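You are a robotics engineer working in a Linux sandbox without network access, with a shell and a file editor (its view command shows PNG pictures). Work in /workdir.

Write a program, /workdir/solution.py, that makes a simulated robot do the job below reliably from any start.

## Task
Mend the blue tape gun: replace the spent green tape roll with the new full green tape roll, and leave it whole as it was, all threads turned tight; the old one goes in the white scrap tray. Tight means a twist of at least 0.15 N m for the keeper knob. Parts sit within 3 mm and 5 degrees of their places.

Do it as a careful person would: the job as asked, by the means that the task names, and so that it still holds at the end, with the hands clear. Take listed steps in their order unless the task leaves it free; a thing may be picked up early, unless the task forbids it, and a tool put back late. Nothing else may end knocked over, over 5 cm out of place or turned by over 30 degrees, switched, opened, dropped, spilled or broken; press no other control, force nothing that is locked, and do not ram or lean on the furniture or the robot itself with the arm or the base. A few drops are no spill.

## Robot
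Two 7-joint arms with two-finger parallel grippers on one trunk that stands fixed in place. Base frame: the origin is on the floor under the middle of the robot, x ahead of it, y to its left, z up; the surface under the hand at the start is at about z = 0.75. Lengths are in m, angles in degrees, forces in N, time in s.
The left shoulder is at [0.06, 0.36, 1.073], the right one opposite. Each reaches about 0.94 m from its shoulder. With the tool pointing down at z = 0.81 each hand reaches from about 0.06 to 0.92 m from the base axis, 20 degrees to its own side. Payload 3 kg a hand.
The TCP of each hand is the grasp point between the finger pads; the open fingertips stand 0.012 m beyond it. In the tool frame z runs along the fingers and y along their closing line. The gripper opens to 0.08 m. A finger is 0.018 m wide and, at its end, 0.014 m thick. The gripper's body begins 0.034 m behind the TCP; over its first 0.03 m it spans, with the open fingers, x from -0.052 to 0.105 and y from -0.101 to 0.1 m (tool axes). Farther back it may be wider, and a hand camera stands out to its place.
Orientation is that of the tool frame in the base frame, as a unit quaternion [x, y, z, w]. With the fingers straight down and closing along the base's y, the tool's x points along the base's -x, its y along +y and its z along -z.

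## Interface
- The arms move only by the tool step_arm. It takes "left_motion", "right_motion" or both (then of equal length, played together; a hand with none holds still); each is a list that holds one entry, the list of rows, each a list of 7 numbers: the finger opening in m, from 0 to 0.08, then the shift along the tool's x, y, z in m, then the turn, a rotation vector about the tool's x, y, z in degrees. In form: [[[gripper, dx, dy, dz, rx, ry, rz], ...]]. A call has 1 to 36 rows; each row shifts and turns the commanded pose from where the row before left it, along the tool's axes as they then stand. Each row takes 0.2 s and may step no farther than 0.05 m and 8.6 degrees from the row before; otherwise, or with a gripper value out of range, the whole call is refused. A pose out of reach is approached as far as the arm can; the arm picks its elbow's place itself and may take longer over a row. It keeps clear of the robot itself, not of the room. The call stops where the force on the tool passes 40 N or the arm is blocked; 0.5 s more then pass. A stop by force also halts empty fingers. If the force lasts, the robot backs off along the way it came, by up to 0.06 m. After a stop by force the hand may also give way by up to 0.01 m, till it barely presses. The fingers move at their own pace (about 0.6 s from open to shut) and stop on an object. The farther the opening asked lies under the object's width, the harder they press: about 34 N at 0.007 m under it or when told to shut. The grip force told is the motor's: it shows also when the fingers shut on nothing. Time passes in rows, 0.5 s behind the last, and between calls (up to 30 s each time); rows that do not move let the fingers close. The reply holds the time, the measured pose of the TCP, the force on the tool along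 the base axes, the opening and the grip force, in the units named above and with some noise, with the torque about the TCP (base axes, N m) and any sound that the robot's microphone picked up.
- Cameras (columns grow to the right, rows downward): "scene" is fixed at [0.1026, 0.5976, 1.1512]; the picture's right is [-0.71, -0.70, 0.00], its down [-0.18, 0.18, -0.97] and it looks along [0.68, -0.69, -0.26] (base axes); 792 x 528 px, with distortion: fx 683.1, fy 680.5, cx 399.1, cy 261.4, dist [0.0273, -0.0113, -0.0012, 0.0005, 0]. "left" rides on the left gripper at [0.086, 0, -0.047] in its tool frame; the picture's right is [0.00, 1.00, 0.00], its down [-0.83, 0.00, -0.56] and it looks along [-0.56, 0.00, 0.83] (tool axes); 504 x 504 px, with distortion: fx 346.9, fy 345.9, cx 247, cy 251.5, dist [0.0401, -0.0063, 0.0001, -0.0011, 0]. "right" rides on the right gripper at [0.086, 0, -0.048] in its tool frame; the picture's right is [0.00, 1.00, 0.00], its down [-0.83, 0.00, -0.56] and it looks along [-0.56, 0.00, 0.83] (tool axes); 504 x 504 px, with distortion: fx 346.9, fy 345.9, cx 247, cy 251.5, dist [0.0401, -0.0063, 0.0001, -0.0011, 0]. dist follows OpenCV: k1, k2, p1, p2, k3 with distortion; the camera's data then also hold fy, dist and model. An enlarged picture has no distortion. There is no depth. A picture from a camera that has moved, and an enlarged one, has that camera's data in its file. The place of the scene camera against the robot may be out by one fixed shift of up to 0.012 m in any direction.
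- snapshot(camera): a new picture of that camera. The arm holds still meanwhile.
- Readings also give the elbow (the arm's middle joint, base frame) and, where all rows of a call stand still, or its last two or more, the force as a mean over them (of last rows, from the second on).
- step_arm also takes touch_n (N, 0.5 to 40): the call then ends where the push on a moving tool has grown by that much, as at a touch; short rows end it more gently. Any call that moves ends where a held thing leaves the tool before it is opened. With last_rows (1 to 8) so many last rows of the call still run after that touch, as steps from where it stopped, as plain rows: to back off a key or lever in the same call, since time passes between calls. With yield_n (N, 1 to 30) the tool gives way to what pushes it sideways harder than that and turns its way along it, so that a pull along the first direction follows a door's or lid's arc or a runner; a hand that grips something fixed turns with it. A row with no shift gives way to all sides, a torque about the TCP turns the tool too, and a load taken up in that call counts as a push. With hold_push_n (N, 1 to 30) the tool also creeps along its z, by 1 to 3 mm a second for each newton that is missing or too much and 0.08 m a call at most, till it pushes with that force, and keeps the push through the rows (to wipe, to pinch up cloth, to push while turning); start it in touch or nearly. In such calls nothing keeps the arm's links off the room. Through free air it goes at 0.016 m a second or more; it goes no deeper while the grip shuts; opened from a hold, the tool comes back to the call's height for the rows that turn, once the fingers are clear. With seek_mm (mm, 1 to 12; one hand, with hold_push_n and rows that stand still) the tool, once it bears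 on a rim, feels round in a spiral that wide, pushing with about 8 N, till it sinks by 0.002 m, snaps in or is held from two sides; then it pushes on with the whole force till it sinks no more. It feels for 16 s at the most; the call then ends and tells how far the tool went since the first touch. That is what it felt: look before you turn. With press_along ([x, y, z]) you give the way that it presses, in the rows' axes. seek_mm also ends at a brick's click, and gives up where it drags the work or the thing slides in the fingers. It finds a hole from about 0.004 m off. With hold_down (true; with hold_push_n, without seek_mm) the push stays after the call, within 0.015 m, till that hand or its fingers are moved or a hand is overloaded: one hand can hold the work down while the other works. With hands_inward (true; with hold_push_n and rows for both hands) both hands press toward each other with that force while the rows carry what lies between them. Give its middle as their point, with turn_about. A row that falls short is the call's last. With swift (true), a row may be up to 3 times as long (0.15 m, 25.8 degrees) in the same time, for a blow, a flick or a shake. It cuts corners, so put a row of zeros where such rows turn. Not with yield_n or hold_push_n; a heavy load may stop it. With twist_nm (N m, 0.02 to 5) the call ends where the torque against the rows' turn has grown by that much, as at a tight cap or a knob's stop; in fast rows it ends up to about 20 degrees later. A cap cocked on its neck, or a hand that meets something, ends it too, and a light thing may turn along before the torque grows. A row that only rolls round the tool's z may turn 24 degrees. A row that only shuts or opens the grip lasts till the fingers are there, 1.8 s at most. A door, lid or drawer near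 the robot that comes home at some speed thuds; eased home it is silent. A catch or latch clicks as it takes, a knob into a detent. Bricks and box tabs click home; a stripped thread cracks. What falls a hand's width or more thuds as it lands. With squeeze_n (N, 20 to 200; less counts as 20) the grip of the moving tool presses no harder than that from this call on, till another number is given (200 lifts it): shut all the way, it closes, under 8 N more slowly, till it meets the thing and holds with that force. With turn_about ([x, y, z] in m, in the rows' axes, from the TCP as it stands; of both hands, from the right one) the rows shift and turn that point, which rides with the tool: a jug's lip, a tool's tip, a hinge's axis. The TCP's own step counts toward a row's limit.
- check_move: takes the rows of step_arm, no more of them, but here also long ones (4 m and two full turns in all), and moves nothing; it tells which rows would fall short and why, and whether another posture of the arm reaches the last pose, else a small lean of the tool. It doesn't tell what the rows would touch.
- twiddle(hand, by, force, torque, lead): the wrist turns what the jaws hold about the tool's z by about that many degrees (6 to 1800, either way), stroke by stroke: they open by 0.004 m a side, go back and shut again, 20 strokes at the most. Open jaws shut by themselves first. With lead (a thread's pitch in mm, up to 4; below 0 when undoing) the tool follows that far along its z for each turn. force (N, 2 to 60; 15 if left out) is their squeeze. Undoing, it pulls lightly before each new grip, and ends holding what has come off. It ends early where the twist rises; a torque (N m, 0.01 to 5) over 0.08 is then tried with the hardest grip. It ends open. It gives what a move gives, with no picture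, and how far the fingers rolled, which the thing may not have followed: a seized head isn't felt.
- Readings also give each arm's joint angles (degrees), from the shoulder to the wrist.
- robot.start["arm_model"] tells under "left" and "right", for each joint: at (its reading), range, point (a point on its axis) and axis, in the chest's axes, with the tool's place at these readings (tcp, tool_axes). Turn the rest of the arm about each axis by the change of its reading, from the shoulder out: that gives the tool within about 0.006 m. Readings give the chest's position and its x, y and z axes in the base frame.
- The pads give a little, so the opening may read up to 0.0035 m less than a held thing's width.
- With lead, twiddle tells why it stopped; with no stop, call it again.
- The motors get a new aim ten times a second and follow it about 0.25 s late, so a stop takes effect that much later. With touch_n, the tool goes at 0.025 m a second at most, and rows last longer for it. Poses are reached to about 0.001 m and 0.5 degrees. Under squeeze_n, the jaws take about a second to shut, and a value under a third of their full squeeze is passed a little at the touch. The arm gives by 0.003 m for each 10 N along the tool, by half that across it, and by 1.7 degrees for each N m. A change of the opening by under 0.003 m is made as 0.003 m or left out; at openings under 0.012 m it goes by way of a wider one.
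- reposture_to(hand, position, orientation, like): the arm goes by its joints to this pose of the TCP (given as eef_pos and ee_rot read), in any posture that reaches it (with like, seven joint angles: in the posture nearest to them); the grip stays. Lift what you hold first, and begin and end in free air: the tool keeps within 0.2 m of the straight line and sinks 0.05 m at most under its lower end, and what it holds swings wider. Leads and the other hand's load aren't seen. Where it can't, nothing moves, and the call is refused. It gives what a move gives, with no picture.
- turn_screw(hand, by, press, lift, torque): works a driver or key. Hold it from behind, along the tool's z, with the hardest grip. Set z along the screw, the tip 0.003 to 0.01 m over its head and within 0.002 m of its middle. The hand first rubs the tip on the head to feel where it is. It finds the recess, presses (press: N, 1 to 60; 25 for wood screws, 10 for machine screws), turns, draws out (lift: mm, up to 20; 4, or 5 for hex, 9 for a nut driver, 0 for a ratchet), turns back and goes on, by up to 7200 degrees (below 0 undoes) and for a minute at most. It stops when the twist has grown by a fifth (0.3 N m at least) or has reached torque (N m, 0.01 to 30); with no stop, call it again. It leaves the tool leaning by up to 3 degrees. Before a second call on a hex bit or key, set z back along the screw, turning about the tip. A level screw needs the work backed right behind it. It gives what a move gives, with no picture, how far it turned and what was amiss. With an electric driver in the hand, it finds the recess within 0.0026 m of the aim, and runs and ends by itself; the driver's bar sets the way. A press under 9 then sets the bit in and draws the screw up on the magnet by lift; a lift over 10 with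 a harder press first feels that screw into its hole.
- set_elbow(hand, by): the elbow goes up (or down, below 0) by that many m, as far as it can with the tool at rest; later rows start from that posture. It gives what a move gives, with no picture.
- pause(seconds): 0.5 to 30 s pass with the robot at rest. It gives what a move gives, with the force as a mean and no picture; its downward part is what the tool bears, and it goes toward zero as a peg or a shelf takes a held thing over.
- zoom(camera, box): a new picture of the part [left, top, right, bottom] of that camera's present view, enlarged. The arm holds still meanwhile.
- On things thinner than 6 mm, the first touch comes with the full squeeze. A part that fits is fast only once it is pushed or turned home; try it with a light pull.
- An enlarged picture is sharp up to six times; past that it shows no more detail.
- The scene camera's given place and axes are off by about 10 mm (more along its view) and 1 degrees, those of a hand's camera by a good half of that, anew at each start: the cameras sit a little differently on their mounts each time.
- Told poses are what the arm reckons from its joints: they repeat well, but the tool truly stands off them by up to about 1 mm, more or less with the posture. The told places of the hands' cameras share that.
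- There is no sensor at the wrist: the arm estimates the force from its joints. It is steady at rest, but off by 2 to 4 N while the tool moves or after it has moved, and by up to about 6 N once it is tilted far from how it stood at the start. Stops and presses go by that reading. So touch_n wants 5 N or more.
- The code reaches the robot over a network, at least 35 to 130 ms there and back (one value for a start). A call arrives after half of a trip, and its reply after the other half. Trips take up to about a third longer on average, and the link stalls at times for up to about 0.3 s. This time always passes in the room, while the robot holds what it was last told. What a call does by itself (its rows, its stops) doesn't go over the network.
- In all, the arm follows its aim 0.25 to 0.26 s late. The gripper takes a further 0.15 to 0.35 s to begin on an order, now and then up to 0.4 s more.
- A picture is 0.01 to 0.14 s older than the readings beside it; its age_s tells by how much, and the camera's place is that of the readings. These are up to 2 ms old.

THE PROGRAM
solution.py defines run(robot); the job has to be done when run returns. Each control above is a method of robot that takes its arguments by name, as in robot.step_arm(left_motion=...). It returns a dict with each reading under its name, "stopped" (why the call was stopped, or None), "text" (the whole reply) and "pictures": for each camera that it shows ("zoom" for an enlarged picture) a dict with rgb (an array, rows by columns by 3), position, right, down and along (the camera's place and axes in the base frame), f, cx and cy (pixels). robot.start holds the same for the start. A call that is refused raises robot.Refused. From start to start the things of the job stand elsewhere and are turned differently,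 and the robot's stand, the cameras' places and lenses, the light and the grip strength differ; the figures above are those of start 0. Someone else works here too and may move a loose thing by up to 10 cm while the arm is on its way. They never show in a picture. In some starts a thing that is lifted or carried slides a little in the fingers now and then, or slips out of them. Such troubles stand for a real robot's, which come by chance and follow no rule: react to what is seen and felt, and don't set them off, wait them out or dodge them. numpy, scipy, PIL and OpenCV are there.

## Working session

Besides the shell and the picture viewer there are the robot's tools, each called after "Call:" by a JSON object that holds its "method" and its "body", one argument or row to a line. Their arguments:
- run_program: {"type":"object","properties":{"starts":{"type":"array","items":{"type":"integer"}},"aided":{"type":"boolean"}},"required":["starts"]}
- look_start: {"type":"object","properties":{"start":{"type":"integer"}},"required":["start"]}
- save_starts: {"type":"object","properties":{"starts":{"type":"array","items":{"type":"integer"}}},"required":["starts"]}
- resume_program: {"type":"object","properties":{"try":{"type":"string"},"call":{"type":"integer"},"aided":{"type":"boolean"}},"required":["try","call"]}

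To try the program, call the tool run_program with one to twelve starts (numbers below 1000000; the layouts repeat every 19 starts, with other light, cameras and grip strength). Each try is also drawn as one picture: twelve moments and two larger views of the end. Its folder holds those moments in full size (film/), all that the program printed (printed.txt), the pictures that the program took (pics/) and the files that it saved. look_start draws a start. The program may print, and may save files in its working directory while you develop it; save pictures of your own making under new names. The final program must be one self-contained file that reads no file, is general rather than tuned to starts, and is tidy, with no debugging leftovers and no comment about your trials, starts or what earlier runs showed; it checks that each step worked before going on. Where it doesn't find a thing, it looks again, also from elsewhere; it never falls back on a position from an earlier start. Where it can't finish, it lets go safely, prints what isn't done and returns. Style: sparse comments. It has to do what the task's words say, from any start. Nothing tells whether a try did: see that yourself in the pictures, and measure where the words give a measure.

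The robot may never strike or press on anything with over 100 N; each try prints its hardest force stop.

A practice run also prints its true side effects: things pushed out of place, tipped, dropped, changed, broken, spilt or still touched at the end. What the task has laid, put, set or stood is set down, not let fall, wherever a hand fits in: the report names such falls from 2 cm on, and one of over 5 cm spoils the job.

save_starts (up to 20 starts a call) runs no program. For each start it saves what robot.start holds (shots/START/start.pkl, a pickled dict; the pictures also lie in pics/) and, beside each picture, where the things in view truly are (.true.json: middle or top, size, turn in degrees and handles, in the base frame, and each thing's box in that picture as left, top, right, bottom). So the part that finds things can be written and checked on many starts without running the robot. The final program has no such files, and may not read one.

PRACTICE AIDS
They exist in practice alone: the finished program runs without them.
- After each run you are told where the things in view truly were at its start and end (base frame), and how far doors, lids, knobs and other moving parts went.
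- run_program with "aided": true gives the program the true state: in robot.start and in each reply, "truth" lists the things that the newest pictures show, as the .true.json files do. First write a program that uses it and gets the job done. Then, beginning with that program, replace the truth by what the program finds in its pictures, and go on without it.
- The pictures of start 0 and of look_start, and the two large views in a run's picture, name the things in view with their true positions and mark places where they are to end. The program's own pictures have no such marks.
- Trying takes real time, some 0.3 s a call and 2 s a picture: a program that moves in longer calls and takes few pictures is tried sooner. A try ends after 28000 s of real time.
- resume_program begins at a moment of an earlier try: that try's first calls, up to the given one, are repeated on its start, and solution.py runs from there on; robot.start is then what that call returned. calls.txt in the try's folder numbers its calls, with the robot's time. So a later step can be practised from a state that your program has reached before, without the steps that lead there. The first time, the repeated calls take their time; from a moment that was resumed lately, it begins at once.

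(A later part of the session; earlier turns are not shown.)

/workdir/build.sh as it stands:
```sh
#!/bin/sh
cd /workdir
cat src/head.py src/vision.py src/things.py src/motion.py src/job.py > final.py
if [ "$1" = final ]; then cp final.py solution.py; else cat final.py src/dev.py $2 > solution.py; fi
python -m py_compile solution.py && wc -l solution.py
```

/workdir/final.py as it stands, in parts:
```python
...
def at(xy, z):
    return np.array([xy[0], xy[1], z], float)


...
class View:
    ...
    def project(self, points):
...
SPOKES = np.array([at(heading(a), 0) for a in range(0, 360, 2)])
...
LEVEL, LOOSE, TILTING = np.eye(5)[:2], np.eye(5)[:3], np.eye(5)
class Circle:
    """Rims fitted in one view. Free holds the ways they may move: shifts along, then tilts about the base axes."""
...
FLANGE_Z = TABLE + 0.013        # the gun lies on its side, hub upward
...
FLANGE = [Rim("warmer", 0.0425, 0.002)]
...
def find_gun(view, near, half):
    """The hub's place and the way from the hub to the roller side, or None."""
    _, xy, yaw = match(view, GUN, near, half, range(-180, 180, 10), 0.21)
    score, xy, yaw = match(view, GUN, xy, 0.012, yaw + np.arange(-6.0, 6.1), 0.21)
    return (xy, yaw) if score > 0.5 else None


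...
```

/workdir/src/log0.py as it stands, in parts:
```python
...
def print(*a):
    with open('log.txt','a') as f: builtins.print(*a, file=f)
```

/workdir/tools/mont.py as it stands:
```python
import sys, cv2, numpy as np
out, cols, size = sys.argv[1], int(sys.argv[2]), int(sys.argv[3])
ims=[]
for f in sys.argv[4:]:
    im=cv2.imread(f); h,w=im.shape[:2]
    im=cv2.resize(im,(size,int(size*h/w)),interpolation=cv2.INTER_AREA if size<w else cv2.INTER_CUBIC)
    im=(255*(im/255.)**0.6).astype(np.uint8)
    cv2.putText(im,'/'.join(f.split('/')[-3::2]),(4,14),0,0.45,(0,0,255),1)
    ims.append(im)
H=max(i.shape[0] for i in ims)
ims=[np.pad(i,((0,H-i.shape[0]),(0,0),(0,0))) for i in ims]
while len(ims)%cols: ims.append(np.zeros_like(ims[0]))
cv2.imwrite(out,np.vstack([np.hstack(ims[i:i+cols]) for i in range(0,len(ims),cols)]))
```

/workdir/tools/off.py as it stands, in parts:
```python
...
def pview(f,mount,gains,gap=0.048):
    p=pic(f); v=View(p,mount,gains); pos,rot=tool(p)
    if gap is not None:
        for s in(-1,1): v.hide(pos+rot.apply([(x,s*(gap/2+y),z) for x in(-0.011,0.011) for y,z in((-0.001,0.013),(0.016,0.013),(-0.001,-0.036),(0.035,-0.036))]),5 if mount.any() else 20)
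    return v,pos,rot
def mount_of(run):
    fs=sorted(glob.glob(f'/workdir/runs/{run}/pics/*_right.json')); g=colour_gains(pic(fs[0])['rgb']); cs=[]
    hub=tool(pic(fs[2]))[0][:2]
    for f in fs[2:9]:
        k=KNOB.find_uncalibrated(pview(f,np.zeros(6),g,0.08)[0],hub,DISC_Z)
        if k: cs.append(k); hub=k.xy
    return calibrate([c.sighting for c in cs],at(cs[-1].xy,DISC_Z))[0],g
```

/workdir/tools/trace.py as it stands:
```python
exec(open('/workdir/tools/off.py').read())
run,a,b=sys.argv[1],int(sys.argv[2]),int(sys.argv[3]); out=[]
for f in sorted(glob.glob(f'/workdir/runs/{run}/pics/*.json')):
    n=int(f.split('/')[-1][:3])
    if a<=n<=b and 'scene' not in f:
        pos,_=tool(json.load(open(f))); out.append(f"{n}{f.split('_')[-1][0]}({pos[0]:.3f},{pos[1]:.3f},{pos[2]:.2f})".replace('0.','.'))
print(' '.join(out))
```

```bash
cd /workdir && cut -c1-170 runs/053_start153/log.txt | sed -n '1,30p'; tail -12 runs/053_start153/log.txt | cut -c1-170
```

```text
  1 r step t=509.4 [ 0.7583 -0.1504  0.8754] F [ 0.6 -0.8 -0.3] Mz -0.03 gap 0.0479 0.0 J2,47,20,80,-17,56,-70   [tighten/grip_knob/sight/sight_hub/look_at_hub]
  2 look right [tighten/grip_knob/sight/sight_hub/look_at_hub] 
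         match grey 0.76 [ 0.757  -0.1543] 0.0
         circle chroma [ 0.7589 -0.1503  0.8184] share 0.79 slant 0.0
  3 r step t=512.1 [ 0.7585 -0.1503  0.8748] F [ 0.5  0.4 -0.1] Mz -0.04 gap 0.0479 0.0 J-4,48,27,80,-24,57,-112   [tighten/grip_knob/sight/sight_hub/look_at_hub]
  4 look right [tighten/grip_knob/sight/sight_hub/look_at_hub] 
         match grey 0.85 [ 0.757  -0.1523] 0.0
         circle chroma [ 0.7595 -0.1505  0.8188] share 0.79 slant 0.0
  5 r step t=515.4 [ 0.7583 -0.1505  0.8757] F [ 0.5  0.6 -2.6] Mz 0.05 gap 0.0479 0.1 J7,46,13,81,-11,55,-39   [tighten/grip_knob/sight/sight_hub/look_at_hub]
  6 look right [tighten/grip_knob/sight/sight_hub/look_at_hub] 
         match grey 0.71 [ 0.757  -0.1503] 0.0
         circle chroma [ 0.7586 -0.1507  0.8184] share 0.79 slant 0.0
  7 r step t=517.8 [ 0.7582 -0.1509  0.8589] F [ 0.1 -0.4 -1.1] Mz 0.05 gap 0.0479 0.0 J2,48,19,80,-17,55,-70   [tighten/grip_knob]
  8 r step t=519.4 [ 0.7579 -0.1504  0.8334] F [-0.1 -1.6 -2.5] Mz -0.02 gap 0.0479 0.0 J3,50,18,80,-18,53,-70 {'touch_n': 6}  [tighten/grip_knob]
  9 r twid t=586.7 [ 0.7563 -0.1517  0.8322] F [ 1.   0.8 -0.3] Mz -0.02 gap 0.0452 0.0 J13,48,5,82,-4,50,1 {'by': 977, 'force': 20, 'lead': 1.25, 'torque': 0.27} ['finge
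 10 r step t=589.9 [ 0.7584 -0.1506  0.8754] F [ 1.6  0.3 -1.3] Mz -0.01 gap 0.0482 0.1 J2,47,19,80,-17,56,-71   [tighten/grip_knob/sight/sight_hub/look_at_hub]
 11 look right [tighten/grip_knob/sight/sight_hub/look_at_hub] 
         match grey 0.84 [ 0.7546 -0.1567] 0.0
         circle chroma [ 0.7566 -0.1518  0.8149] share 0.83 slant 0.0
 12 r step t=592.5 [ 0.7584 -0.1504  0.8747] F [ 0.8 -1.2  0.4] Mz 0.08 gap 0.0482 0.2 J-3,49,27,80,-24,57,-112   [tighten/grip_knob/sight/sight_hub/look_at_hub]
 13 look right [tighten/grip_knob/sight/sight_hub/look_at_hub] 
         match grey 0.87 [ 0.7566 -0.1547] 0.0
         circle chroma [ 0.7568 -0.1516  0.8153] share 0.86 slant 0.0
 14 r step t=595.0 [ 0.7567 -0.1516  0.8555] F [ 1.2 -1.2 -1.1] Mz 0.05 gap 0.0482 0.1 J3,48,18,81,-17,54,-71   [tighten/grip_knob]
 15 r step t=596.6 [ 0.7565 -0.1515  0.83  ] F [ 1.6 -0.2 -1.6] Mz 0.07 gap 0.0482 0.1 J3,50,18,80,-18,52,-71 {'touch_n': 6}  [tighten/grip_knob]
 16 r step t=598.6 [ 0.7569 -0.1517  0.8304] F [ 1.4 -0.7 -1. ] Mz 0.11 gap 0.0482 0.0 J-1,52,23,80,-22,53,-98   [tighten/snug]
 17 r step t=600.7 [ 0.7565 -0.1518  0.83  ] F [-0.6 -1.7  0.1] Mz 0.1 gap 0.0289 25.0 J-1,52,23,80,-22,53,-98 {'squeeze_n': 28}  [tighten/snug]
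 18 r step t=605.0 [ 0.7562 -0.1524  0.83  ] F [ 0.6 -1.1 -0.9] Mz 0.04 gap 0.0289 25.5 J7,50,12,81,-12,51,-43 {'twist_nm': 0.27}  [tighten/snug]
 19 r step t=607.1 [ 0.7565 -0.1522  0.8305] F [ 0.1 -1.8 -2.5] Mz 0.06 gap 0.0419 0.0 J7,50,12,81,-12,51,-43   [tighten/snug]
 20 r step t=609.9 [ 0.7564 -0.1513  0.8302] F [-1.  -0.6 -0.6] Mz 0.07 gap 0.0419 0.1 J-0,52,23,80,-22,53,-98   [tighten/snug]
 28 r step t=623.7 [ 0.7554 -0.1517  0.8297] F [ 2.6 -1.2  0. ] Mz 0.06 gap 0.0479 0.1 J1,51,21,81,-20,52,-86 {'squeeze_n': 200}  [tighten/snug]
 29 r step t=624.7 [ 0.7565 -0.1513  0.8744] F [ 0.4 -1.1  0. ] Mz -0.09 gap 0.0479 0.1 J3,46,18,81,-16,56,-71   [tighten/sight/sight_hub/look_at_hub]
 30 look right [tighten/sight/sight_hub/look_at_hub] 
         match grey 0.86 [ 0.7528 -0.1516] 0.0
         circle chroma [ 0.7552 -0.1505  0.8148] share 0.90 slant 0.0
tight True
 31 r step t=625.6 [ 0.7565 -0.151   0.8843] F [ 1.4 -1.2 -0.4] Mz 0.03 gap 0.0479 0.1 J3,45,19,81,-16,56,-71   [withdraw]
 32 r step t=629.2 [ 0.4212 -0.4607  1.0495] F [-0.6 -2.  -1.6] Mz -0.02 gap 0.0479 0.1 J-20,-30,4,151,2,58,-18   [withdraw]
 33 l step t=630.8 [0.787  0.0307 0.7884] F [-0.8 -0.5  0.3] Mz -0.08 gap 0.08 0.1 J13,64,16,64,-10,43,-58   [withdraw/release_gun]
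 34 l step t=632.5 [0.7873 0.0312 0.8859] F [ 0.2  0.5 -2.3] Mz 0.0 gap 0.08 0.1 J12,54,17,68,-9,49,-58   [withdraw/release_gun]
 35 l step t=636.1 [0.4801 0.3795 1.0495] F [ 1.2 -0.1 -1.2] Mz 0.07 gap 0.08 0.0 J-7,-21,4,144,2,56,-4   [withdraw/release_gun]
 36 l step t=636.8 [0.4804 0.3793 1.0496] F [ 1.2 -0.1 -1.1] Mz 0.07 gap 0.08 0.0 J-7,-21,4,144,2,57,-4   [withdraw]
```

```bash
cd /workdir && ./build.sh final && cp solution.py tools/final_v4.py && awk 'length>120{print FNR}' solution.py; grep -n "print\|open(\|imwrite\|truth" solution.py; python -m pyflakes solution.py 2>/dev/null
```

```text
1249 solution.py
1247:        print(f"Stopped: {trouble}. Not done: {'; '.join(name for name, _ in steps)}.")
```

Call:
{"method": "run_program", "body": {
  "starts": [156,157,158,159,160,161,162,163,164,165,166,167]
}}

```text
start 156: the program ran to its end; ended at 655 s after 226 calls; force stops 0; side effects: none; picture: runs/054_start156/film.png
truly, at the start (base frame, m): blue tape gun middle [0.7, 0.057, 0.792], turned -89.0 degrees; full green tape roll middle [0.778, 0.301, 0.774], turned 22.0 degrees; keeper knob middle [0.664, -0.011, 0.822], turned -89.0 degrees; spent green tape roll middle [0.664, -0.011, 0.787], turned -89.0 degrees; white scrap tray top [0.583, -0.268, 0.754], turned -73.0 degrees; white scrap tray middle [0.583, -0.268, 0.767], turned -73.0 degrees; ball of used tape middle [0.578, 0.185, 0.762], turned 10.0 degrees; marker pen middle [0.565, 0.07, 0.759], turned -86.0 degrees; ball of used tape middle [0.552, 0.335, 0.762], turned -90.0 degrees; ball of used tape middle [0.632, 0.275, 0.762], turned -40.0 degrees; tape middle [0.893, -0.226, 0.774], turned to 0.0 degrees (shut 0.0, open 75.0); tape middle [0.894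, -0.213, 0.774], turned to 0.0 degrees (shut 0.0, open 75.0); tape middle [0.899, -0.202, 0.774], turned to 0.0 degrees (shut 0.0, open 75.0); tape middle [0.901, -0.249, 0.774], turned to 0.0 degrees (shut 0.0, open 75.0); empty tape core middle [0.588, 0.44, 0.774], turned -50.0 degrees; tape middle [0.907, -0.192, 0.774], turned to 0.0 degrees (shut 0.0, open 75.0)
truly, at the end (base frame, m): blue tape gun middle [0.697, 0.048, 0.792], turned -91.0 degrees; full green tape roll middle [0.658, -0.019, 0.787], turned -24.0 degrees; keeper knob middle [0.658, -0.019, 0.822], turned -143.0 degrees; spent green tape roll middle [0.592, -0.27, 0.778], turned -89.0 degrees; white scrap tray top [0.583, -0.268, 0.754], turned -73.0 degrees; ball of used tape middle [0.552, 0.335, 0.762], turned -90.0 degrees; empty tape core middle [0.588, 0.44, 0.774], turned -50.0 degrees; ball of used tape middle [0.632, 0.275, 0.762], turned -40.0 degrees; ball of used tape middle [0.578, 0.185, 0.762], turned 10.0 degrees; white scrap tray middle [0.583, -0.268, 0.767], turned -73.0 degrees; marker pen middle [0.565, 0.07, 0.759], turned -86.0 degrees
truly, parts that move: tape turns from 0 (shut) to 75 (open) degrees: 0 at the start, 0 to 0 on the way, 0 at the end; tape turns from 0 (shut) to 75 (open) degrees: 0 at the start, 0 to 0 on the way, 0 at the end; tape turns from 0 (shut) to 75 (open) degrees: 0 at the start, 0 to 0 on the way, 0 at the end; tape turns from 0 (shut) to 75 (open) degrees: 0 at the start, 0 to 0 on the way, 0 at the end; tape turns from 0 (shut) to 75 (open) degrees: 0 at the start, 0 to 0 on the way, 0 at the end; tape turns from 0 (shut) to 75 (open) degrees: 0 at the start, 0 to 0 on the way, 0 at the end; tape turns from 0 (shut) to 75 (open) degrees: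 0 at the start, 0 to 0 on the way, 0 at the end; tape gun brake nut turns from 0 (shut) to 180 (open) degrees: 0 at the start, 0 to 0 on the way, 0 at the end

start 157: the program ran to its end; ended at 613 s after 199 calls; force stops 0; side effects: none; picture: runs/054_start157/film.png
truly, at the start (base frame, m): blue tape gun middle [0.654, 0.039, 0.792], turned -90.0 degrees; full green tape roll middle [0.715, 0.376, 0.774], turned 27.0 degrees; keeper knob middle [0.616, -0.029, 0.822], turned -90.0 degrees; spent green tape roll middle [0.616, -0.029, 0.787], turned -90.0 degrees; white scrap tray top [0.529, -0.249, 0.754], turned -72.0 degrees; ball of used tape middle [0.528, 0.235, 0.762], turned 10.0 degrees; ball of used tape middle [0.582, 0.325, 0.762], turned -40.0 degrees; marker pen middle [0.515, 0.12, 0.759], turned -86.0 degrees; ball of used tape middle [0.502, 0.385, 0.762], turned -90.0 degrees; empty tape core middle [0.538, 0.49, 0.774], turned -50.0 degrees; white scrap tray middle [0.529, -0.249, 0.767], turned -72.0 degrees; tape middle [0.843, -0.176, 0.774], turned to 0.0 degrees (shut 0.0, open 75.0); tape middle [0.845, -0.188, 0.774], turned to 0.0 degrees (shut 0.0, open 75.0); tape middle [0.851, -0.199, 0.774], turned to 0.0 degrees (shut 0.0, open 75.0); tape middle [0.849, -0.152, 0.774], turned to 0.0 degrees (shut 0.0, open 75.0); tape middle [0.859, -0.209, 0.774], turned to 0.0 degrees (shut 0.0, open 75.0)
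truly, at the end (base frame, m): blue tape gun middle [0.65, 0.029, 0.792], turned -91.0 degrees; full green tape roll middle [0.611, -0.037, 0.787], turned -24.0 degrees; keeper knob middle [0.611, -0.038, 0.822], turned -145.0 degrees; spent green tape roll middle [0.538, -0.251, 0.778], turned -91.0 degrees; white scrap tray top [0.529, -0.249, 0.754], turned -72.0 degrees; ball of used tape middle [0.502, 0.385, 0.762], turned -90.0 degrees; empty tape core middle [0.538, 0.49, 0.774], turned -50.0 degrees; ball of used tape middle [0.582, 0.325, 0.762], turned -40.0 degrees; ball of used tape middle [0.528, 0.235, 0.762], turned 10.0 degrees; white scrap tray middle [0.529, -0.249, 0.767], turned -72.0 degrees; marker pen middle [0.515, 0.12, 0.759], turned -86.0 degrees
truly, parts that move: tape turns from 0 (shut) to 75 (open) degrees: 0 at the start, 0 to 0 on the way, 0 at the end; tape turns from 0 (shut) to 75 (open) degrees: 0 at the start, 0 to 0 on the way, 0 at the end; tape turns from 0 (shut) to 75 (open) degrees: 0 at the start, 0 to 0 on the way, 0 at the end; tape turns from 0 (shut) to 75 (open) degrees: 0 at the start, 0 to 0 on the way, 0 at the end; tape turns from 0 (shut) to 75 (open) degrees: 0 at the start, 0 to 0 on the way, 0 at the end; tape turns from 0 (shut) to 75 (open) degrees: 0 at the start, 0 to 0 on the way, 0 at the end; tape turns from 0 (shut) to 75 (open) degrees: 0 at the start, 0 to 0 on the way, 0 at the end; tape turns from 0 (shut) to 75 (open) degrees: 0 at the start, 0 to 0 on the way, 0 at the end

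start 158: the program ran to its end; ended at 400 s after 130 calls; force stops 0; side effects: none; picture: runs/054_start158/film.png
truly, at the start (base frame, m): blue tape gun middle [0.66, -0.178, 0.792], turned -90.0 degrees; full green tape roll middle [0.753, 0.175, 0.774], turned 50.0 degrees; keeper knob middle [0.622, -0.246, 0.822], turned -90.0 degrees; spent green tape roll middle [0.622, -0.246, 0.787], turned -90.0 degrees; white scrap tray top [0.572, -0.461, 0.754], turned -111.0 degrees; white scrap tray middle [0.572, -0.461, 0.767], turned -111.0 degrees; ball of used tape middle [0.582, 0.125, 0.762], turned -40.0 degrees; ball of used tape middle [0.528, 0.035, 0.762], turned 10.0 degrees; ball of used tape middle [0.502, 0.185, 0.762], turned -90.0 degrees; empty tape core middle [0.538, 0.29, 0.774], turned -50.0 degrees; marker pen middle [0.515, -0.08, 0.759], turned -86.0 degrees
truly, at the end (base frame, m): blue tape gun middle [0.656, -0.183, 0.792], turned -92.0 degrees; full green tape roll middle [0.406, -0.144, 0.774], turned 51.0 degrees; keeper knob middle [0.404, -0.285, 0.76], turned -160.0 degrees; spent green tape roll middle [0.578, -0.459, 0.778], turned -92.0 degrees; empty tape core middle [0.538, 0.29, 0.774], turned -50.0 degrees; half used brown tape roll middle [0.547, 0.545, 0.774], turned -90.0 degrees; white scrap tray middle [0.572, -0.461, 0.767], turned -111.0 degrees; ball of used tape middle [0.502, 0.185, 0.762], turned -90.0 degrees; ball of used tape middle [0.582, 0.125, 0.762], turned -40.0 degrees
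truly, parts that move: tape turns from 0 (shut) to 75 (open) degrees: 0 at the start, 0 to 0 on the way, 0 at the end; tape turns from 0 (shut) to 75 (open) degrees: 0 at the start, 0 to 0 on the way, 0 at the end; tape turns from 0 (shut) to 75 (open) degrees: 0 at the start, 0 to 0 on the way, 0 at the end; tape turns from 0 (shut) to 75 (open) degrees: 0 at the start, 0 to 0 on the way, 0 at the end; tape turns from 0 (shut) to 75 (open) degrees: 0 at the start, 0 to 0 on the way, 0 at the end; tape turns from 0 (shut) to 75 (open) degrees: 0 at the start, 0 to 0 on the way, 0 at the end; tape turns from 0 (shut) to 75 (open) degrees: 0 at the start, 0 to 0 on the way, 0 at the end; tape gun brake nut turns from 0 (shut) to 180 (open) degrees: 0 at the start, 0 to 0 on the way, 0 at the end
Stopped: the hub isn't free. Not done: put the full roll on the hub; screw the keeper knob on tight.

start 159: the program ran to its end; ended at 625 s after 200 calls; force stops 0; side effects: none; picture: runs/054_start159/film.png
truly, at the start (base frame, m): blue tape gun middle [0.655, -0.132, 0.792], turned -89.0 degrees; full green tape roll middle [0.762, 0.247, 0.774], turned 145.0 degrees; keeper knob middle [0.618, -0.2, 0.822], turned -89.0 degrees; spent green tape roll middle [0.618, -0.2, 0.787], turned -89.0 degrees; white scrap tray top [0.566, -0.391, 0.754], turned -75.0 degrees; ball of used tape middle [0.528, 0.085, 0.762], turned 10.0 degrees; marker pen middle [0.515, -0.03, 0.759], turned -86.0 degrees; white scrap tray middle [0.566, -0.391, 0.767], turned -75.0 degrees; ball of used tape middle [0.582, 0.175, 0.762], turned -40.0 degrees; ball of used tape middle [0.502, 0.235, 0.762], turned -90.0 degrees; empty tape core middle [0.538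, 0.34, 0.774], turned -50.0 degrees
truly, at the end (base frame, m): blue tape gun middle [0.646, -0.141, 0.792], turned -95.0 degrees; full green tape roll middle [0.603, -0.206, 0.787], turned 107.0 degrees; keeper knob middle [0.603, -0.205, 0.822], turned -161.0 degrees; spent green tape roll middle [0.572, -0.391, 0.778], turned -92.0 degrees; white scrap tray top [0.566, -0.391, 0.754], turned -75.0 degrees; empty tape core middle [0.538, 0.34, 0.774], turned -50.0 degrees; ball of used tape middle [0.502, 0.235, 0.762], turned -90.0 degrees; white scrap tray middle [0.566, -0.391, 0.767], turned -75.0 degrees; half used brown tape roll middle [0.547, 0.595, 0.774], turned -90.0 degrees; ball of used tape middle [0.582, 0.175, 0.762], turned -40.0 degrees; ball of used tape middle [0.528, 0.085, 0.762], turned 10.0 degrees
truly, parts that move: tape turns from 0 (shut) to 75 (open) degrees: 0 at the start, 0 to 0 on the way, 0 at the end; tape turns from 0 (shut) to 75 (open) degrees: 0 at the start, 0 to 0 on the way, 0 at the end; tape turns from 0 (shut) to 75 (open) degrees: 0 at the start, 0 to 0 on the way, 0 at the end; tape turns from 0 (shut) to 75 (open) degrees: 0 at the start, 0 to 0 on the way, 0 at the end; tape turns from 0 (shut) to 75 (open) degrees: 0 at the start, 0 to 0 on the way, 0 at the end; tape turns from 0 (shut) to 75 (open) degrees: 0 at the start, 0 to 0 on the way, 0 at the end; tape turns from 0 (shut) to 75 (open) degrees: 0 at the start, 0 to 0 on the way, 0 at the end; tape turns from 0 (shut) to 75 (open) degrees: 0 at the start, 0 to 0 on the way, 0 at the end

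start 160: the program ran to its end; ended at 598 s after 203 calls; force stops 0; side effects: none; picture: runs/054_start160/film.png
truly, at the start (base frame, m): blue tape gun middle [0.703, -0.039, 0.792], turned -88.0 degrees; full green tape roll middle [0.733, 0.269, 0.774], turned -7.0 degrees; keeper knob middle [0.667, -0.107, 0.822], turned -88.0 degrees; spent green tape roll middle [0.667, -0.107, 0.787], turned -88.0 degrees; white scrap tray top [0.582, -0.308, 0.754], turned -113.0 degrees; white scrap tray middle [0.582, -0.308, 0.767], turned -113.0 degrees; ball of used tape middle [0.632, 0.275, 0.762], turned -40.0 degrees; ball of used tape middle [0.578, 0.185, 0.762], turned 10.0 degrees; ball of used tape middle [0.552, 0.335, 0.762], turned -90.0 degrees; empty tape core middle [0.588, 0.44, 0.774], turned -50.0 degrees; marker pen middle [0.565, 0.07, 0.759], turned -86.0 degrees; tape middle [0.895, -0.238, 0.774], turned to 0.0 degrees (shut 0.0, open 75.0); tape middle [0.894, -0.213, 0.774], turned to 0.0 degrees (shut 0.0, open 75.0); tape middle [0.899, -0.202, 0.774], turned to 0.0 degrees (shut 0.0, open 75.0); tape middle [0.909, -0.259, 0.774], turned to 0.0 degrees (shut 0.0, open 75.0); tape middle [0.92, -0.265, 0.774], turned to 0.0 degrees (shut 0.0, open 75.0)
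truly, at the end (base frame, m): blue tape gun middle [0.693, -0.047, 0.792], turned -92.0 degrees; full green tape roll middle [0.654, -0.113, 0.787], turned -47.0 degrees; keeper knob middle [0.653, -0.113, 0.822], turned -165.0 degrees; spent green tape roll middle [0.591, -0.309, 0.778], turned -90.0 degrees; white scrap tray top [0.582, -0.308, 0.754], turned -113.0 degrees; ball of used tape middle [0.552, 0.335, 0.762], turned -90.0 degrees; empty tape core middle [0.588, 0.44, 0.774], turned -50.0 degrees; ball of used tape middle [0.632, 0.275, 0.762], turned -40.0 degrees; ball of used tape middle [0.578, 0.185, 0.762], turned 10.0 degrees; white scrap tray middle [0.582, -0.308, 0.767], turned -113.0 degrees; half used brown tape roll middle [0.597, 0.695, 0.774], turned -90.0 degrees; marker pen middle [0.565, 0.07, 0.759], turned -86.0 degrees
truly, parts that move: tape turns from 0 (shut) to 75 (open) degrees: 0 at the start, 0 to 0 on the way, 0 at the end; tape turns from 0 (shut) to 75 (open) degrees: 0 at the start, 0 to 0 on the way, 0 at the end; tape turns from 0 (shut) to 75 (open) degrees: 0 at the start, 0 to 0 on the way, 0 at the end; tape turns from 0 (shut) to 75 (open) degrees: 0 at the start, 0 to 0 on the way, 0 at the end; tape turns from 0 (shut) to 75 (open) degrees: 0 at the start, 0 to 0 on the way, 0 at the end; tape turns from 0 (shut) to 75 (open) degrees: 0 at the start, 0 to 0 on the way, 0 at the end; tape turns from 0 (shut) to 75 (open) degrees: 0 at the start, 0 to 0 on the way, 0 at the end; tape turns from 0 (shut) to 75 (open) degrees: 0 at the start, 0 to 0 on the way, 0 at the end

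start 161: the program ran to its end; ended at 628 s after 199 calls; force stops 0; side effects: none; picture: runs/054_start161/film.png
truly, at the start (base frame, m): blue tape gun middle [0.8, -0.116, 0.792], turned -94.0 degrees; full green tape roll middle [0.857, 0.193, 0.774], turned -118.0 degrees; keeper knob middle [0.758, -0.181, 0.822], turned -94.0 degrees; spent green tape roll middle [0.758, -0.181, 0.787], turned -94.0 degrees; white scrap tray top [0.731, -0.406, 0.754], turned -83.0 degrees; ball of used tape middle [0.678, 0.085, 0.762], turned 10.0 degrees; ball of used tape middle [0.732, 0.175, 0.762], turned -40.0 degrees; ball of used tape middle [0.652, 0.235, 0.762], turned -90.0 degrees; marker pen middle [0.665, -0.03, 0.759], turned -86.0 degrees; empty tape core middle [0.688, 0.34, 0.774], turned -50.0 degrees; white scrap tray middle [0.731, -0.406, 0.767], turned -83.0 degrees
truly, at the end (base frame, m): blue tape gun middle [0.79, -0.126, 0.792], turned -98.0 degrees; full green tape roll middle [0.743, -0.187, 0.787], turned -154.0 degrees; keeper knob middle [0.743, -0.187, 0.822], turned 172.0 degrees; spent green tape roll middle [0.734, -0.409, 0.778], turned -97.0 degrees; white scrap tray top [0.732, -0.406, 0.754], turned -83.0 degrees; empty tape core middle [0.688, 0.34, 0.774], turned -50.0 degrees; ball of used tape middle [0.652, 0.235, 0.762], turned -90.0 degrees; half used brown tape roll middle [0.697, 0.595, 0.774], turned -90.0 degrees; white scrap tray middle [0.732, -0.406, 0.767], turned -83.0 degrees; ball of used tape middle [0.732, 0.175, 0.762], turned -40.0 degrees
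truly, parts that move: tape turns from 0 (shut) to 75 (open) degrees: 0 at the start, 0 to 0 on the way, 0 at the end; tape turns from 0 (shut) to 75 (open) degrees: 0 at the start, 0 to 0 on the way, 0 at the end; tape turns from 0 (shut) to 75 (open) degrees: 0 at the start, 0 to 0 on the way, 0 at the end; tape turns from 0 (shut) to 75 (open) degrees: 0 at the start, 0 to 0 on the way, 0 at the end; tape turns from 0 (shut) to 75 (open) degrees: 0 at the start, 0 to 0 on the way, 0 at the end; tape turns from 0 (shut) to 75 (open) degrees: 0 at the start, 0 to 0 on the way, 0 at the end; tape gun brake nut turns from 0 (shut) to 180 (open) degrees: 0 at the start, 0 to 0 on the way, 0 at the end; tape turns from 0 (shut) to 75 (open) degrees: 0 at the start, 0 to 0 on the way, 0 at the end

start 162: the program ran to its end; ended at 660 s after 229 calls; force stops 0; side effects: none; picture: runs/054_start162/film.png
truly, at the start (base frame, m): blue tape gun middle [0.706, -0.043, 0.792], turned -89.0 degrees; full green tape roll middle [0.799, 0.297, 0.774], turned -135.0 degrees; keeper knob middle [0.669, -0.111, 0.822], turned -89.0 degrees; spent green tape roll middle [0.669, -0.111, 0.787], turned -89.0 degrees; white scrap tray top [0.586, -0.293, 0.754], turned -94.0 degrees; white scrap tray middle [0.586, -0.293, 0.767], turned -94.0 degrees; ball of used tape middle [0.632, 0.225, 0.762], turned -40.0 degrees; ball of used tape middle [0.578, 0.135, 0.762], turned 10.0 degrees; ball of used tape middle [0.552, 0.285, 0.762], turned -90.0 degrees; marker pen middle [0.565, 0.02, 0.759], turned -86.0 degrees; empty tape core middle [0.588, 0.39, 0.774], turned -50.0 degrees; tape middle [0.894, -0.263, 0.774], turned to 0.0 degrees (shut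 0.0, open 75.0); tape middle [0.901, -0.299, 0.774], turned to 0.0 degrees (shut 0.0, open 75.0); tape middle [0.907, -0.242, 0.774], turned to 0.0 degrees (shut 0.0, open 75.0); tape middle [0.92, -0.315, 0.774], turned to 0.0 degrees (shut 0.0, open 75.0)
truly, at the end (base frame, m): blue tape gun middle [0.702, -0.053, 0.792], turned -90.0 degrees; full green tape roll middle [0.663, -0.12, 0.787], turned -176.0 degrees; keeper knob middle [0.664, -0.121, 0.822], turned -166.0 degrees; spent green tape roll middle [0.589, -0.295, 0.778], turned -92.0 degrees; white scrap tray top [0.586, -0.293, 0.754], turned -94.0 degrees; empty tape core middle [0.588, 0.39, 0.774], turned -50.0 degrees; ball of used tape middle [0.552, 0.285, 0.762], turned -90.0 degrees; ball of used tape middle [0.632, 0.225, 0.762], turned -40.0 degrees; white scrap tray middle [0.586, -0.293, 0.767], turned -94.0 degrees; ball of used tape middle [0.578, 0.135, 0.762], turned 10.0 degrees
truly, parts that move: tape turns from 0 (shut) to 75 (open) degrees: 0 at the start, 0 to 0 on the way, 0 at the end; tape turns from 0 (shut) to 75 (open) degrees: 0 at the start, 0 to 0 on the way, 0 at the end; tape turns from 0 (shut) to 75 (open) degrees: 0 at the start, 0 to 0 on the way, 0 at the end; tape turns from 0 (shut) to 75 (open) degrees: 0 at the start, 0 to 0 on the way, 0 at the end; tape turns from 0 (shut) to 75 (open) degrees: 0 at the start, 0 to 0 on the way, 0 at the end; tape turns from 0 (shut) to 75 (open) degrees: 0 at the start, 0 to 0 on the way, 0 at the end; tape turns from 0 (shut) to 75 (open) degrees: 0 at the start, 0 to 0 on the way, 0 at the end; tape turns from 0 (shut) to 75 (open) degrees: 0 at the start, 0 to 0 on the way, 0 at the end

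start 163: the program ran to its end; ended at 728 s after 264 calls; force stops 0; side effects: none; picture: runs/054_start163/film.png
truly, at the start (base frame, m): blue tape gun middle [0.747, -0.094, 0.792], turned -91.0 degrees; full green tape roll middle [0.827, 0.178, 0.774], turned -16.0 degrees; keeper knob middle [0.708, -0.161, 0.822], turned -91.0 degrees; spent green tape roll middle [0.708, -0.161, 0.787], turned -91.0 degrees; white scrap tray top [0.726, -0.384, 0.754], turned -89.0 degrees; ball of used tape middle [0.628, 0.085, 0.762], turned 10.0 degrees; ball of used tape middle [0.602, 0.235, 0.762], turned -90.0 degrees; ball of used tape middle [0.682, 0.175, 0.762], turned -40.0 degrees; marker pen middle [0.615, -0.03, 0.759], turned -86.0 degrees; empty tape core middle [0.638, 0.34, 0.774], turned -50.0 degrees; white scrap tray middle [0.726, -0.384, 0.767], turned -89.0 degrees
truly, at the end (base frame, m): blue tape gun middle [0.737, -0.102, 0.792], turned -91.0 degrees; full green tape roll middle [0.698, -0.168, 0.787], turned -47.0 degrees; keeper knob middle [0.698, -0.169, 0.822], turned -56.0 degrees; spent green tape roll middle [0.729, -0.386, 0.778], turned -89.0 degrees; empty tape core middle [0.638, 0.34, 0.774], turned -50.0 degrees; ball of used tape middle [0.602, 0.235, 0.762], turned -90.0 degrees; ball of used tape middle [0.682, 0.175, 0.762], turned -40.0 degrees; white scrap tray middle [0.726, -0.384, 0.767], turned -89.0 degrees; ball of used tape middle [0.628, 0.085, 0.762], turned 10.0 degrees
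truly, parts that move: tape turns from 0 (shut) to 75 (open) degrees: 0 at the start, 0 to 0 on the way, 0 at the end; tape turns from 0 (shut) to 75 (open) degrees: 0 at the start, 0 to 0 on the way, 0 at the end; tape turns from 0 (shut) to 75 (open) degrees: 0 at the start, 0 to 0 on the way, 0 at the end; tape gun brake nut turns from 0 (shut) to 180 (open) degrees: 0 at the start, 0 to 0 on the way, 0 at the end; tape turns from 0 (shut) to 75 (open) degrees: 0 at the start, 0 to 0 on the way, 0 at the end; tape turns from 0 (shut) to 75 (open) degrees: 0 at the start, 0 to 0 on the way, 0 at the end; tape turns from 0 (shut) to 75 (open) degrees: 0 at the start, 0 to 0 on the way, 0 at the end; tape turns from 0 (shut) to 75 (open) degrees: 0 at the start, 0 to 0 on the way, 0 at the end

start 164: the program ran to its end; ended at 653 s after 207 calls; force stops 0; side effects: none; picture: runs/054_start164/film.png
truly, at the start (base frame, m): blue tape gun middle [0.744, 0.001, 0.792], turned -89.0 degrees; full green tape roll middle [0.848, 0.288, 0.774], turned 18.0 degrees; keeper knob middle [0.707, -0.067, 0.822], turned -89.0 degrees; spent green tape roll middle [0.707, -0.067, 0.787], turned -89.0 degrees; white scrap tray top [0.643, -0.31, 0.754], turned -86.0 degrees; white scrap tray middle [0.643, -0.31, 0.767], turned -86.0 degrees; ball of used tape middle [0.628, 0.185, 0.762], turned 10.0 degrees; marker pen middle [0.615, 0.07, 0.759], turned -86.0 degrees; ball of used tape middle [0.602, 0.335, 0.762], turned -90.0 degrees; ball of used tape middle [0.682, 0.275, 0.762], turned -40.0 degrees; empty tape core middle [0.638, 0.44, 0.774], turned -50.0 degrees
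truly, at the end (base frame, m): blue tape gun middle [0.738, -0.007, 0.792], turned -92.0 degrees; full green tape roll middle [0.698, -0.072, 0.787], turned -22.0 degrees; keeper knob middle [0.698, -0.073, 0.822], turned 20.0 degrees; spent green tape roll middle [0.649, -0.313, 0.778], turned -92.0 degrees; white scrap tray top [0.643, -0.31, 0.754], turned -86.0 degrees; ball of used tape middle [0.602, 0.335, 0.762], turned -90.0 degrees; empty tape core middle [0.638, 0.44, 0.774], turned -50.0 degrees; ball of used tape middle [0.682, 0.275, 0.762], turned -40.0 degrees; ball of used tape middle [0.628, 0.185, 0.762], turned 10.0 degrees; white scrap tray middle [0.643, -0.31, 0.767], turned -86.0 degrees; marker pen middle [0.615, 0.07, 0.759], turned -86.0 degrees
truly, parts that move: tape turns from 0 (shut) to 75 (open) degrees: 0 at the start, 0 to 0 on the way, 0 at the end; tape gun brake nut turns from 0 (shut) to 180 (open) degrees: 0 at the start, 0 to 0 on the way, 0 at the end; tape turns from 0 (shut) to 75 (open) degrees: 0 at the start, 0 to 0 on the way, 0 at the end; tape gun hub turns from 0 (shut) to 360 (open) degrees: -0 at the start, -0 to -0 on the way, -0 at the end; tape turns from 0 (shut) to 75 (open) degrees: 0 at the start, 0 to 0 on the way, 0 at the end; tape turns from 0 (shut) to 75 (open) degrees: 0 at the start, 0 to 0 on the way, 0 at the end; tape turns from 0 (shut) to 75 (open) degrees: 0 at the start, 0 to 0 on the way, 0 at the end; tape turns from 0 (shut) to 75 (open) degrees: 0 at the start, 0 to 0 on the way, 0 at the end

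start 165: the program ran to its end; ended at 626 s after 203 calls; force stops 0; side effects: none; picture: runs/054_start165/film.png
truly, at the start (base frame, m): blue tape gun middle [0.639, -0.022, 0.792], turned -95.0 degrees; full green tape roll middle [0.715, 0.317, 0.774], turned 58.0 degrees; keeper knob middle [0.595, -0.086, 0.822], turned -95.0 degrees; spent green tape roll middle [0.595, -0.086, 0.787], turned -95.0 degrees; white scrap tray top [0.535, -0.281, 0.754], turned -65.0 degrees; ball of used tape middle [0.582, 0.275, 0.762], turned -40.0 degrees; ball of used tape middle [0.528, 0.185, 0.762], turned 10.0 degrees; ball of used tape middle [0.502, 0.335, 0.762], turned -90.0 degrees; empty tape core middle [0.538, 0.44, 0.774], turned -50.0 degrees; white scrap tray middle [0.535, -0.281, 0.767], turned -65.0 degrees; marker pen middle [0.515, 0.07, 0.759], turned -86.0 degrees
truly, at the end (base frame, m): blue tape gun middle [0.632, -0.031, 0.792], turned -96.0 degrees; full green tape roll middle [0.586, -0.094, 0.787], turned 5.0 degrees; keeper knob middle [0.586, -0.094, 0.822], turned -130.0 degrees; spent green tape roll middle [0.539, -0.284, 0.778], turned -98.0 degrees; empty tape core middle [0.538, 0.44, 0.774], turned -50.0 degrees; ball of used tape middle [0.502, 0.335, 0.762], turned -90.0 degrees; ball of used tape middle [0.582, 0.275, 0.762], turned -40.0 degrees; ball of used tape middle [0.528, 0.185, 0.762], turned 10.0 degrees; white scrap tray middle [0.535, -0.281, 0.767], turned -65.0 degrees; half used brown tape roll middle [0.547, 0.695, 0.774], turned -90.0 degrees; marker pen middle [0.515, 0.07, 0.759], turned -86.0 degrees
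truly, parts that move: tape turns from 0 (shut) to 75 (open) degrees: 0 at the start, 0 to 0 on the way, 0 at the end; tape turns from 0 (shut) to 75 (open) degrees: 0 at the start, 0 to 0 on the way, 0 at the end; tape turns from 0 (shut) to 75 (open) degrees: 0 at the start, 0 to 0 on the way, 0 at the end; tape turns from 0 (shut) to 75 (open) degrees: 0 at the start, 0 to 0 on the way, 0 at the end; tape gun brake nut turns from 0 (shut) to 180 (open) degrees: 0 at the start, 0 to 0 on the way, 0 at the end; tape turns from 0 (shut) to 75 (open) degrees: 0 at the start, 0 to 0 on the way, 0 at the end; tape turns from 0 (shut) to 75 (open) degrees: 0 at the start, 0 to 0 on the way, 0 at the end; tape turns from 0 (shut) to 75 (open) degrees: 0 at the start, 0 to 0 on the way, 0 at the end

start 166: the program ran to its end; ended at 636 s after 214 calls; force stops 0; side effects: none; picture: runs/054_start166/film.png
truly, at the start (base frame, m): blue tape gun middle [0.658, -0.141, 0.792], turned -90.0 degrees; full green tape roll middle [0.738, 0.229, 0.774], turned 136.0 degrees; keeper knob middle [0.619, -0.209, 0.822], turned -90.0 degrees; spent green tape roll middle [0.619, -0.209, 0.787], turned -90.0 degrees; white scrap tray top [0.568, -0.386, 0.754], turned -100.0 degrees; white scrap tray middle [0.568, -0.386, 0.767], turned -100.0 degrees; ball of used tape middle [0.582, 0.175, 0.762], turned -40.0 degrees; ball of used tape middle [0.528, 0.085, 0.762], turned 10.0 degrees; ball of used tape middle [0.502, 0.235, 0.762], turned -90.0 degrees; empty tape core middle [0.538, 0.34, 0.774], turned -50.0 degrees; marker pen middle [0.515, -0.03, 0.759], turned -86.0 degrees
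truly, at the end (base frame, m): blue tape gun middle [0.647, -0.151, 0.792], turned -95.0 degrees; full green tape roll middle [0.603, -0.214, 0.787], turned 94.0 degrees; keeper knob middle [0.603, -0.214, 0.822], turned -165.0 degrees; spent green tape roll middle [0.575, -0.387, 0.778], turned -94.0 degrees; white scrap tray top [0.568, -0.386, 0.754], turned -100.0 degrees; empty tape core middle [0.538, 0.34, 0.774], turned -50.0 degrees; ball of used tape middle [0.502, 0.235, 0.762], turned -90.0 degrees; white scrap tray middle [0.568, -0.386, 0.767], turned -100.0 degrees; half used brown tape roll middle [0.547, 0.595, 0.774], turned -90.0 degrees; ball of used tape middle [0.582, 0.175, 0.762], turned -40.0 degrees; ball of used tape middle [0.528, 0.085, 0.762], turned 10.0 degrees
truly, parts that move: tape turns from 0 (shut) to 75 (open) degrees: 0 at the start, 0 to 0 on the way, 0 at the end; tape turns from 0 (shut) to 75 (open) degrees: 0 at the start, 0 to 0 on the way, 0 at the end; tape turns from 0 (shut) to 75 (open) degrees: 0 at the start, 0 to 0 on the way, 0 at the end; tape turns from 0 (shut) to 75 (open) degrees: 0 at the start, 0 to 0 on the way, 0 at the end; tape turns from 0 (shut) to 75 (open) degrees: 0 at the start, 0 to 0 on the way, 0 at the end; tape turns from 0 (shut) to 75 (open) degrees: 0 at the start, 0 to 0 on the way, 0 at the end; tape turns from 0 (shut) to 75 (open) degrees: 0 at the start, 0 to 0 on the way, 0 at the end; tape turns from 0 (shut) to 75 (open) degrees: 0 at the start, 0 to 0 on the way, 0 at the end

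start 167: the program ran to its end; ended at 617 s after 209 calls; force stops 0; side effects: none; picture: runs/054_start167/film.png
truly, at the start (base frame, m): blue tape gun middle [0.664, -0.059, 0.792], turned -90.0 degrees; full green tape roll middle [0.726, 0.179, 0.774], turned -84.0 degrees; keeper knob middle [0.626, -0.126, 0.822], turned -90.0 degrees; spent green tape roll middle [0.626, -0.126, 0.787], turned -90.0 degrees; white scrap tray top [0.529, -0.327, 0.754], turned -120.0 degrees; white scrap tray middle [0.529, -0.327, 0.767], turned -120.0 degrees; ball of used tape middle [0.582, 0.225, 0.762], turned -40.0 degrees; ball of used tape middle [0.502, 0.285, 0.762], turned -90.0 degrees; ball of used tape middle [0.528, 0.135, 0.762], turned 10.0 degrees; empty tape core middle [0.538, 0.39, 0.774], turned -50.0 degrees; marker pen middle [0.515, 0.02, 0.759], turned -86.0 degrees
truly, at the end (base frame, m): blue tape gun middle [0.66, -0.065, 0.792], turned -91.0 degrees; full green tape roll middle [0.621, -0.132, 0.787], turned -125.0 degrees; keeper knob middle [0.621, -0.132, 0.822], turned -145.0 degrees; spent green tape roll middle [0.538, -0.327, 0.778], turned -86.0 degrees; empty tape core middle [0.538, 0.39, 0.774], turned -50.0 degrees; ball of used tape middle [0.502, 0.285, 0.762], turned -90.0 degrees; white scrap tray middle [0.529, -0.327, 0.767], turned -120.0 degrees; ball of used tape middle [0.582, 0.225, 0.762], turned -40.0 degrees; ball of used tape middle [0.528, 0.135, 0.762], turned 10.0 degrees
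truly, parts that move: tape turns from 0 (shut) to 75 (open) degrees: 0 at the start, 0 to 0 on the way, 0 at the end; tape turns from 0 (shut) to 75 (open) degrees: 0 at the start, 0 to 0 on the way, 0 at the end; tape turns from 0 (shut) to 75 (open) degrees: 0 at the start, 0 to 0 on the way, 0 at the end; tape turns from 0 (shut) to 75 (open) degrees: 0 at the start, 0 to 0 on the way, 0 at the end; tape turns from 0 (shut) to 75 (open) degrees: 0 at the start, 0 to 0 on the way, 0 at the end; tape turns from 0 (shut) to 75 (open) degrees: 0 at the start, 0 to 0 on the way, 0 at the end; tape gun brake nut turns from 0 (shut) to 180 (open) degrees: 0 at the start, 0 to 0 on the way, 0 at the end; tape turns from 0 (shut) to 75 (open) degrees: 0 at the start, 0 to 0 on the way, 0 at the end
```

```bash
cd /workdir; ls runs/054_start158/pics | grep png | tail -12; tail -22 runs/054_start158/calls.txt | tr '\n' ';'; python tools/mont.py view/f158.png 2 500 $(ls runs/054_start158/pics/*right.png | tail -4)
```

```text
111_right.png
113_right.png
115_right.png
119_left.png
121_left.png
123_left.png
125_left.png
127_left.png
142_right.png
144_right.png
146_right.png
149_right.png
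109 361.0 s step_arm;110 363.3 s step_arm;111 365.1 s step_arm;112 367.3 s step_arm;113 371.5 s step_arm;114 373.3 s step_arm;115 375.5 s step_arm;116 377.1 s step_arm;117 378.9 s step_arm;118 382.7 s step_arm;119 386.1 s step_arm;120 386.9 s step_arm;121 387.0 s snapshot;122 389.4 s step_arm;123 389.5 s snapshot;124 392.7 s step_arm;125 392.8 s snapshot;126 393.6 s step_arm;127 396.2 s step_arm;128 396.3 s snapshot;129 399.6 s step_arm;130 400.4 s step_arm;
```

View /workdir/view/f158.png

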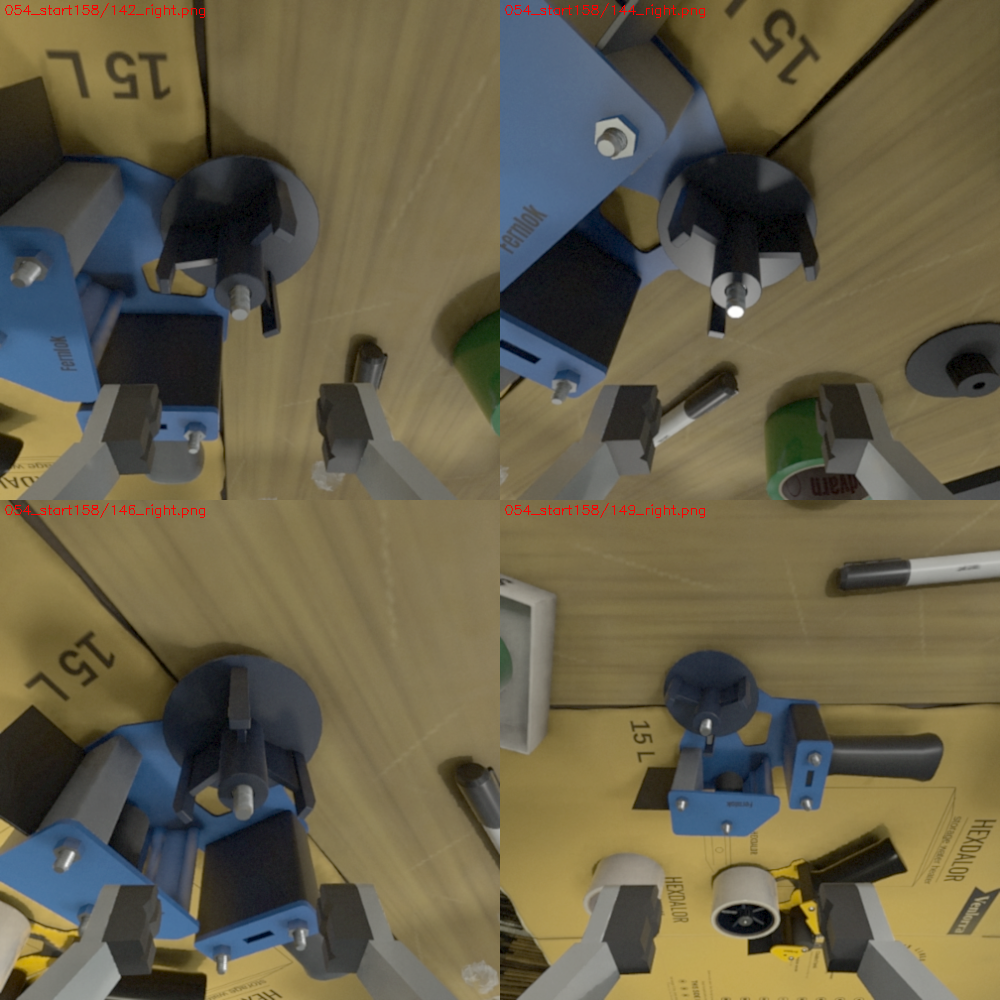

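```bash
cd /workdir && cat > tools/t158.py <<'EOF'
exec(open('/workdir/tools/off.py').read())
m,g=mount_of('054_start158'); print(m,g)
ims=[]
for n in (142,144,146):
    v,pos,rot=pview(f'/workdir/runs/054_start158/pics/{n}_right.json',m,g)
    for free in (LEVEL,LOOSE):
        c=Circle(v,FLANGE,at(pos,FLANGE_Z),free,0.008); print(n,pos,c.centre,round(c.share,2))
    im=cv2.imread(f'/workdir/runs/054_start158/pics/{n}_right.png')
    c=Circle(v,FLANGE,at(pos,FLANGE_Z),LEVEL,0.008)
    for p in v.project(c.centre+0.0425*SPOKES[::3]): cv2.circle(im,tuple(int(round(x)) for x in p),0,(0,0,255),-1)
    for p in v.project(at(pos,FLANGE_Z)+0.0425*SPOKES[::6]): cv2.circle(im,tuple(int(round(x)) for x in p),0,(0,255,255),-1)
    ims.append(cv2.resize(im[120:340,130:350],(440,440)))
cv2.imwrite('/workdir/view/f158b.png',np.hstack(ims))
v,pos,rot=pview(f'/workdir/runs/054_start158/pics/149_right.json',m,g); print(find_gun(v,pos[:2]+(0.07,0),0.16))
EOF
python tools/t158.py; python tools/trace.py 054_start158 0 160 2>/dev/null | tail -32
```

```text
[ 0.0018 -0.005  -0.0082  0.0041  0.0036  0.0067] [0.9669 1.     1.0706]
142 [ 0.6163 -0.2495  0.8756] [ 0.6154 -0.2458  0.763 ] 0.46
142 [ 0.6163 -0.2495  0.8756] [ 0.6165 -0.2474  0.767 ] 0.63
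144 [ 0.6151 -0.2497  0.8755] [ 0.6138 -0.2472  0.763 ] 0.37
144 [ 0.6151 -0.2497  0.8755] [ 0.6163 -0.2479  0.767 ] 0.53
146 [ 0.6162 -0.2499  0.8757] [ 0.617  -0.2461  0.763 ] 0.36
146 [ 0.6162 -0.2499  0.8757] [ 0.6165 -0.2475  0.7677] 0.58
(array([ 0.6218, -0.2481]), -2.0)
0l(.622,.127,1.11) 0r(.496,-.408,1.08) 4r(.540,-.141,1.08) 6r(.628,-.251,.97) 8r(.630,-.174,.95) 11r(.632,-.324,.95) 14r(.630,-.249,.87) 17r(.630,-.249,.90) 20r(.624,-.237,.86) 24r(.612,-.241,.97) 27r(.373,-.283,1.05) 29r(.572,-.209,1.00) 41r(.626,-.247,.88) 47r(.621,-.244,.88) 54r(.620,-.246,.88) 61r(.619,-.246,.88) 75r(.374,-.144,1.05) 77r(.509,-.471,1.00) 80r(.616,-.250,.88) 84r(.576,-.249,.92) 86r(.576,-.250,.85) 92r(.529,-.429,.89) 93r(.529,-.429,.88) 104r(.508,-.459,1.00) 106r(.517,-.447,.95) 109r(.561,-.400,.95) 111r(.541,-.506,.95) 113r(.499,-.459,1.00) 115r(.619,.133,1.00) 119l(.690,.193,.95) 121l(.738,.236,.95) 123l(.710,.133,.95) 125l(.711,.186,.90) 127l(.711,.185,.83) 142r(.616,-.250,.88) 144r(.615,-.250,.88) 146r(.616,-.250,.88) 149r(.576,-.220,1.00)
```

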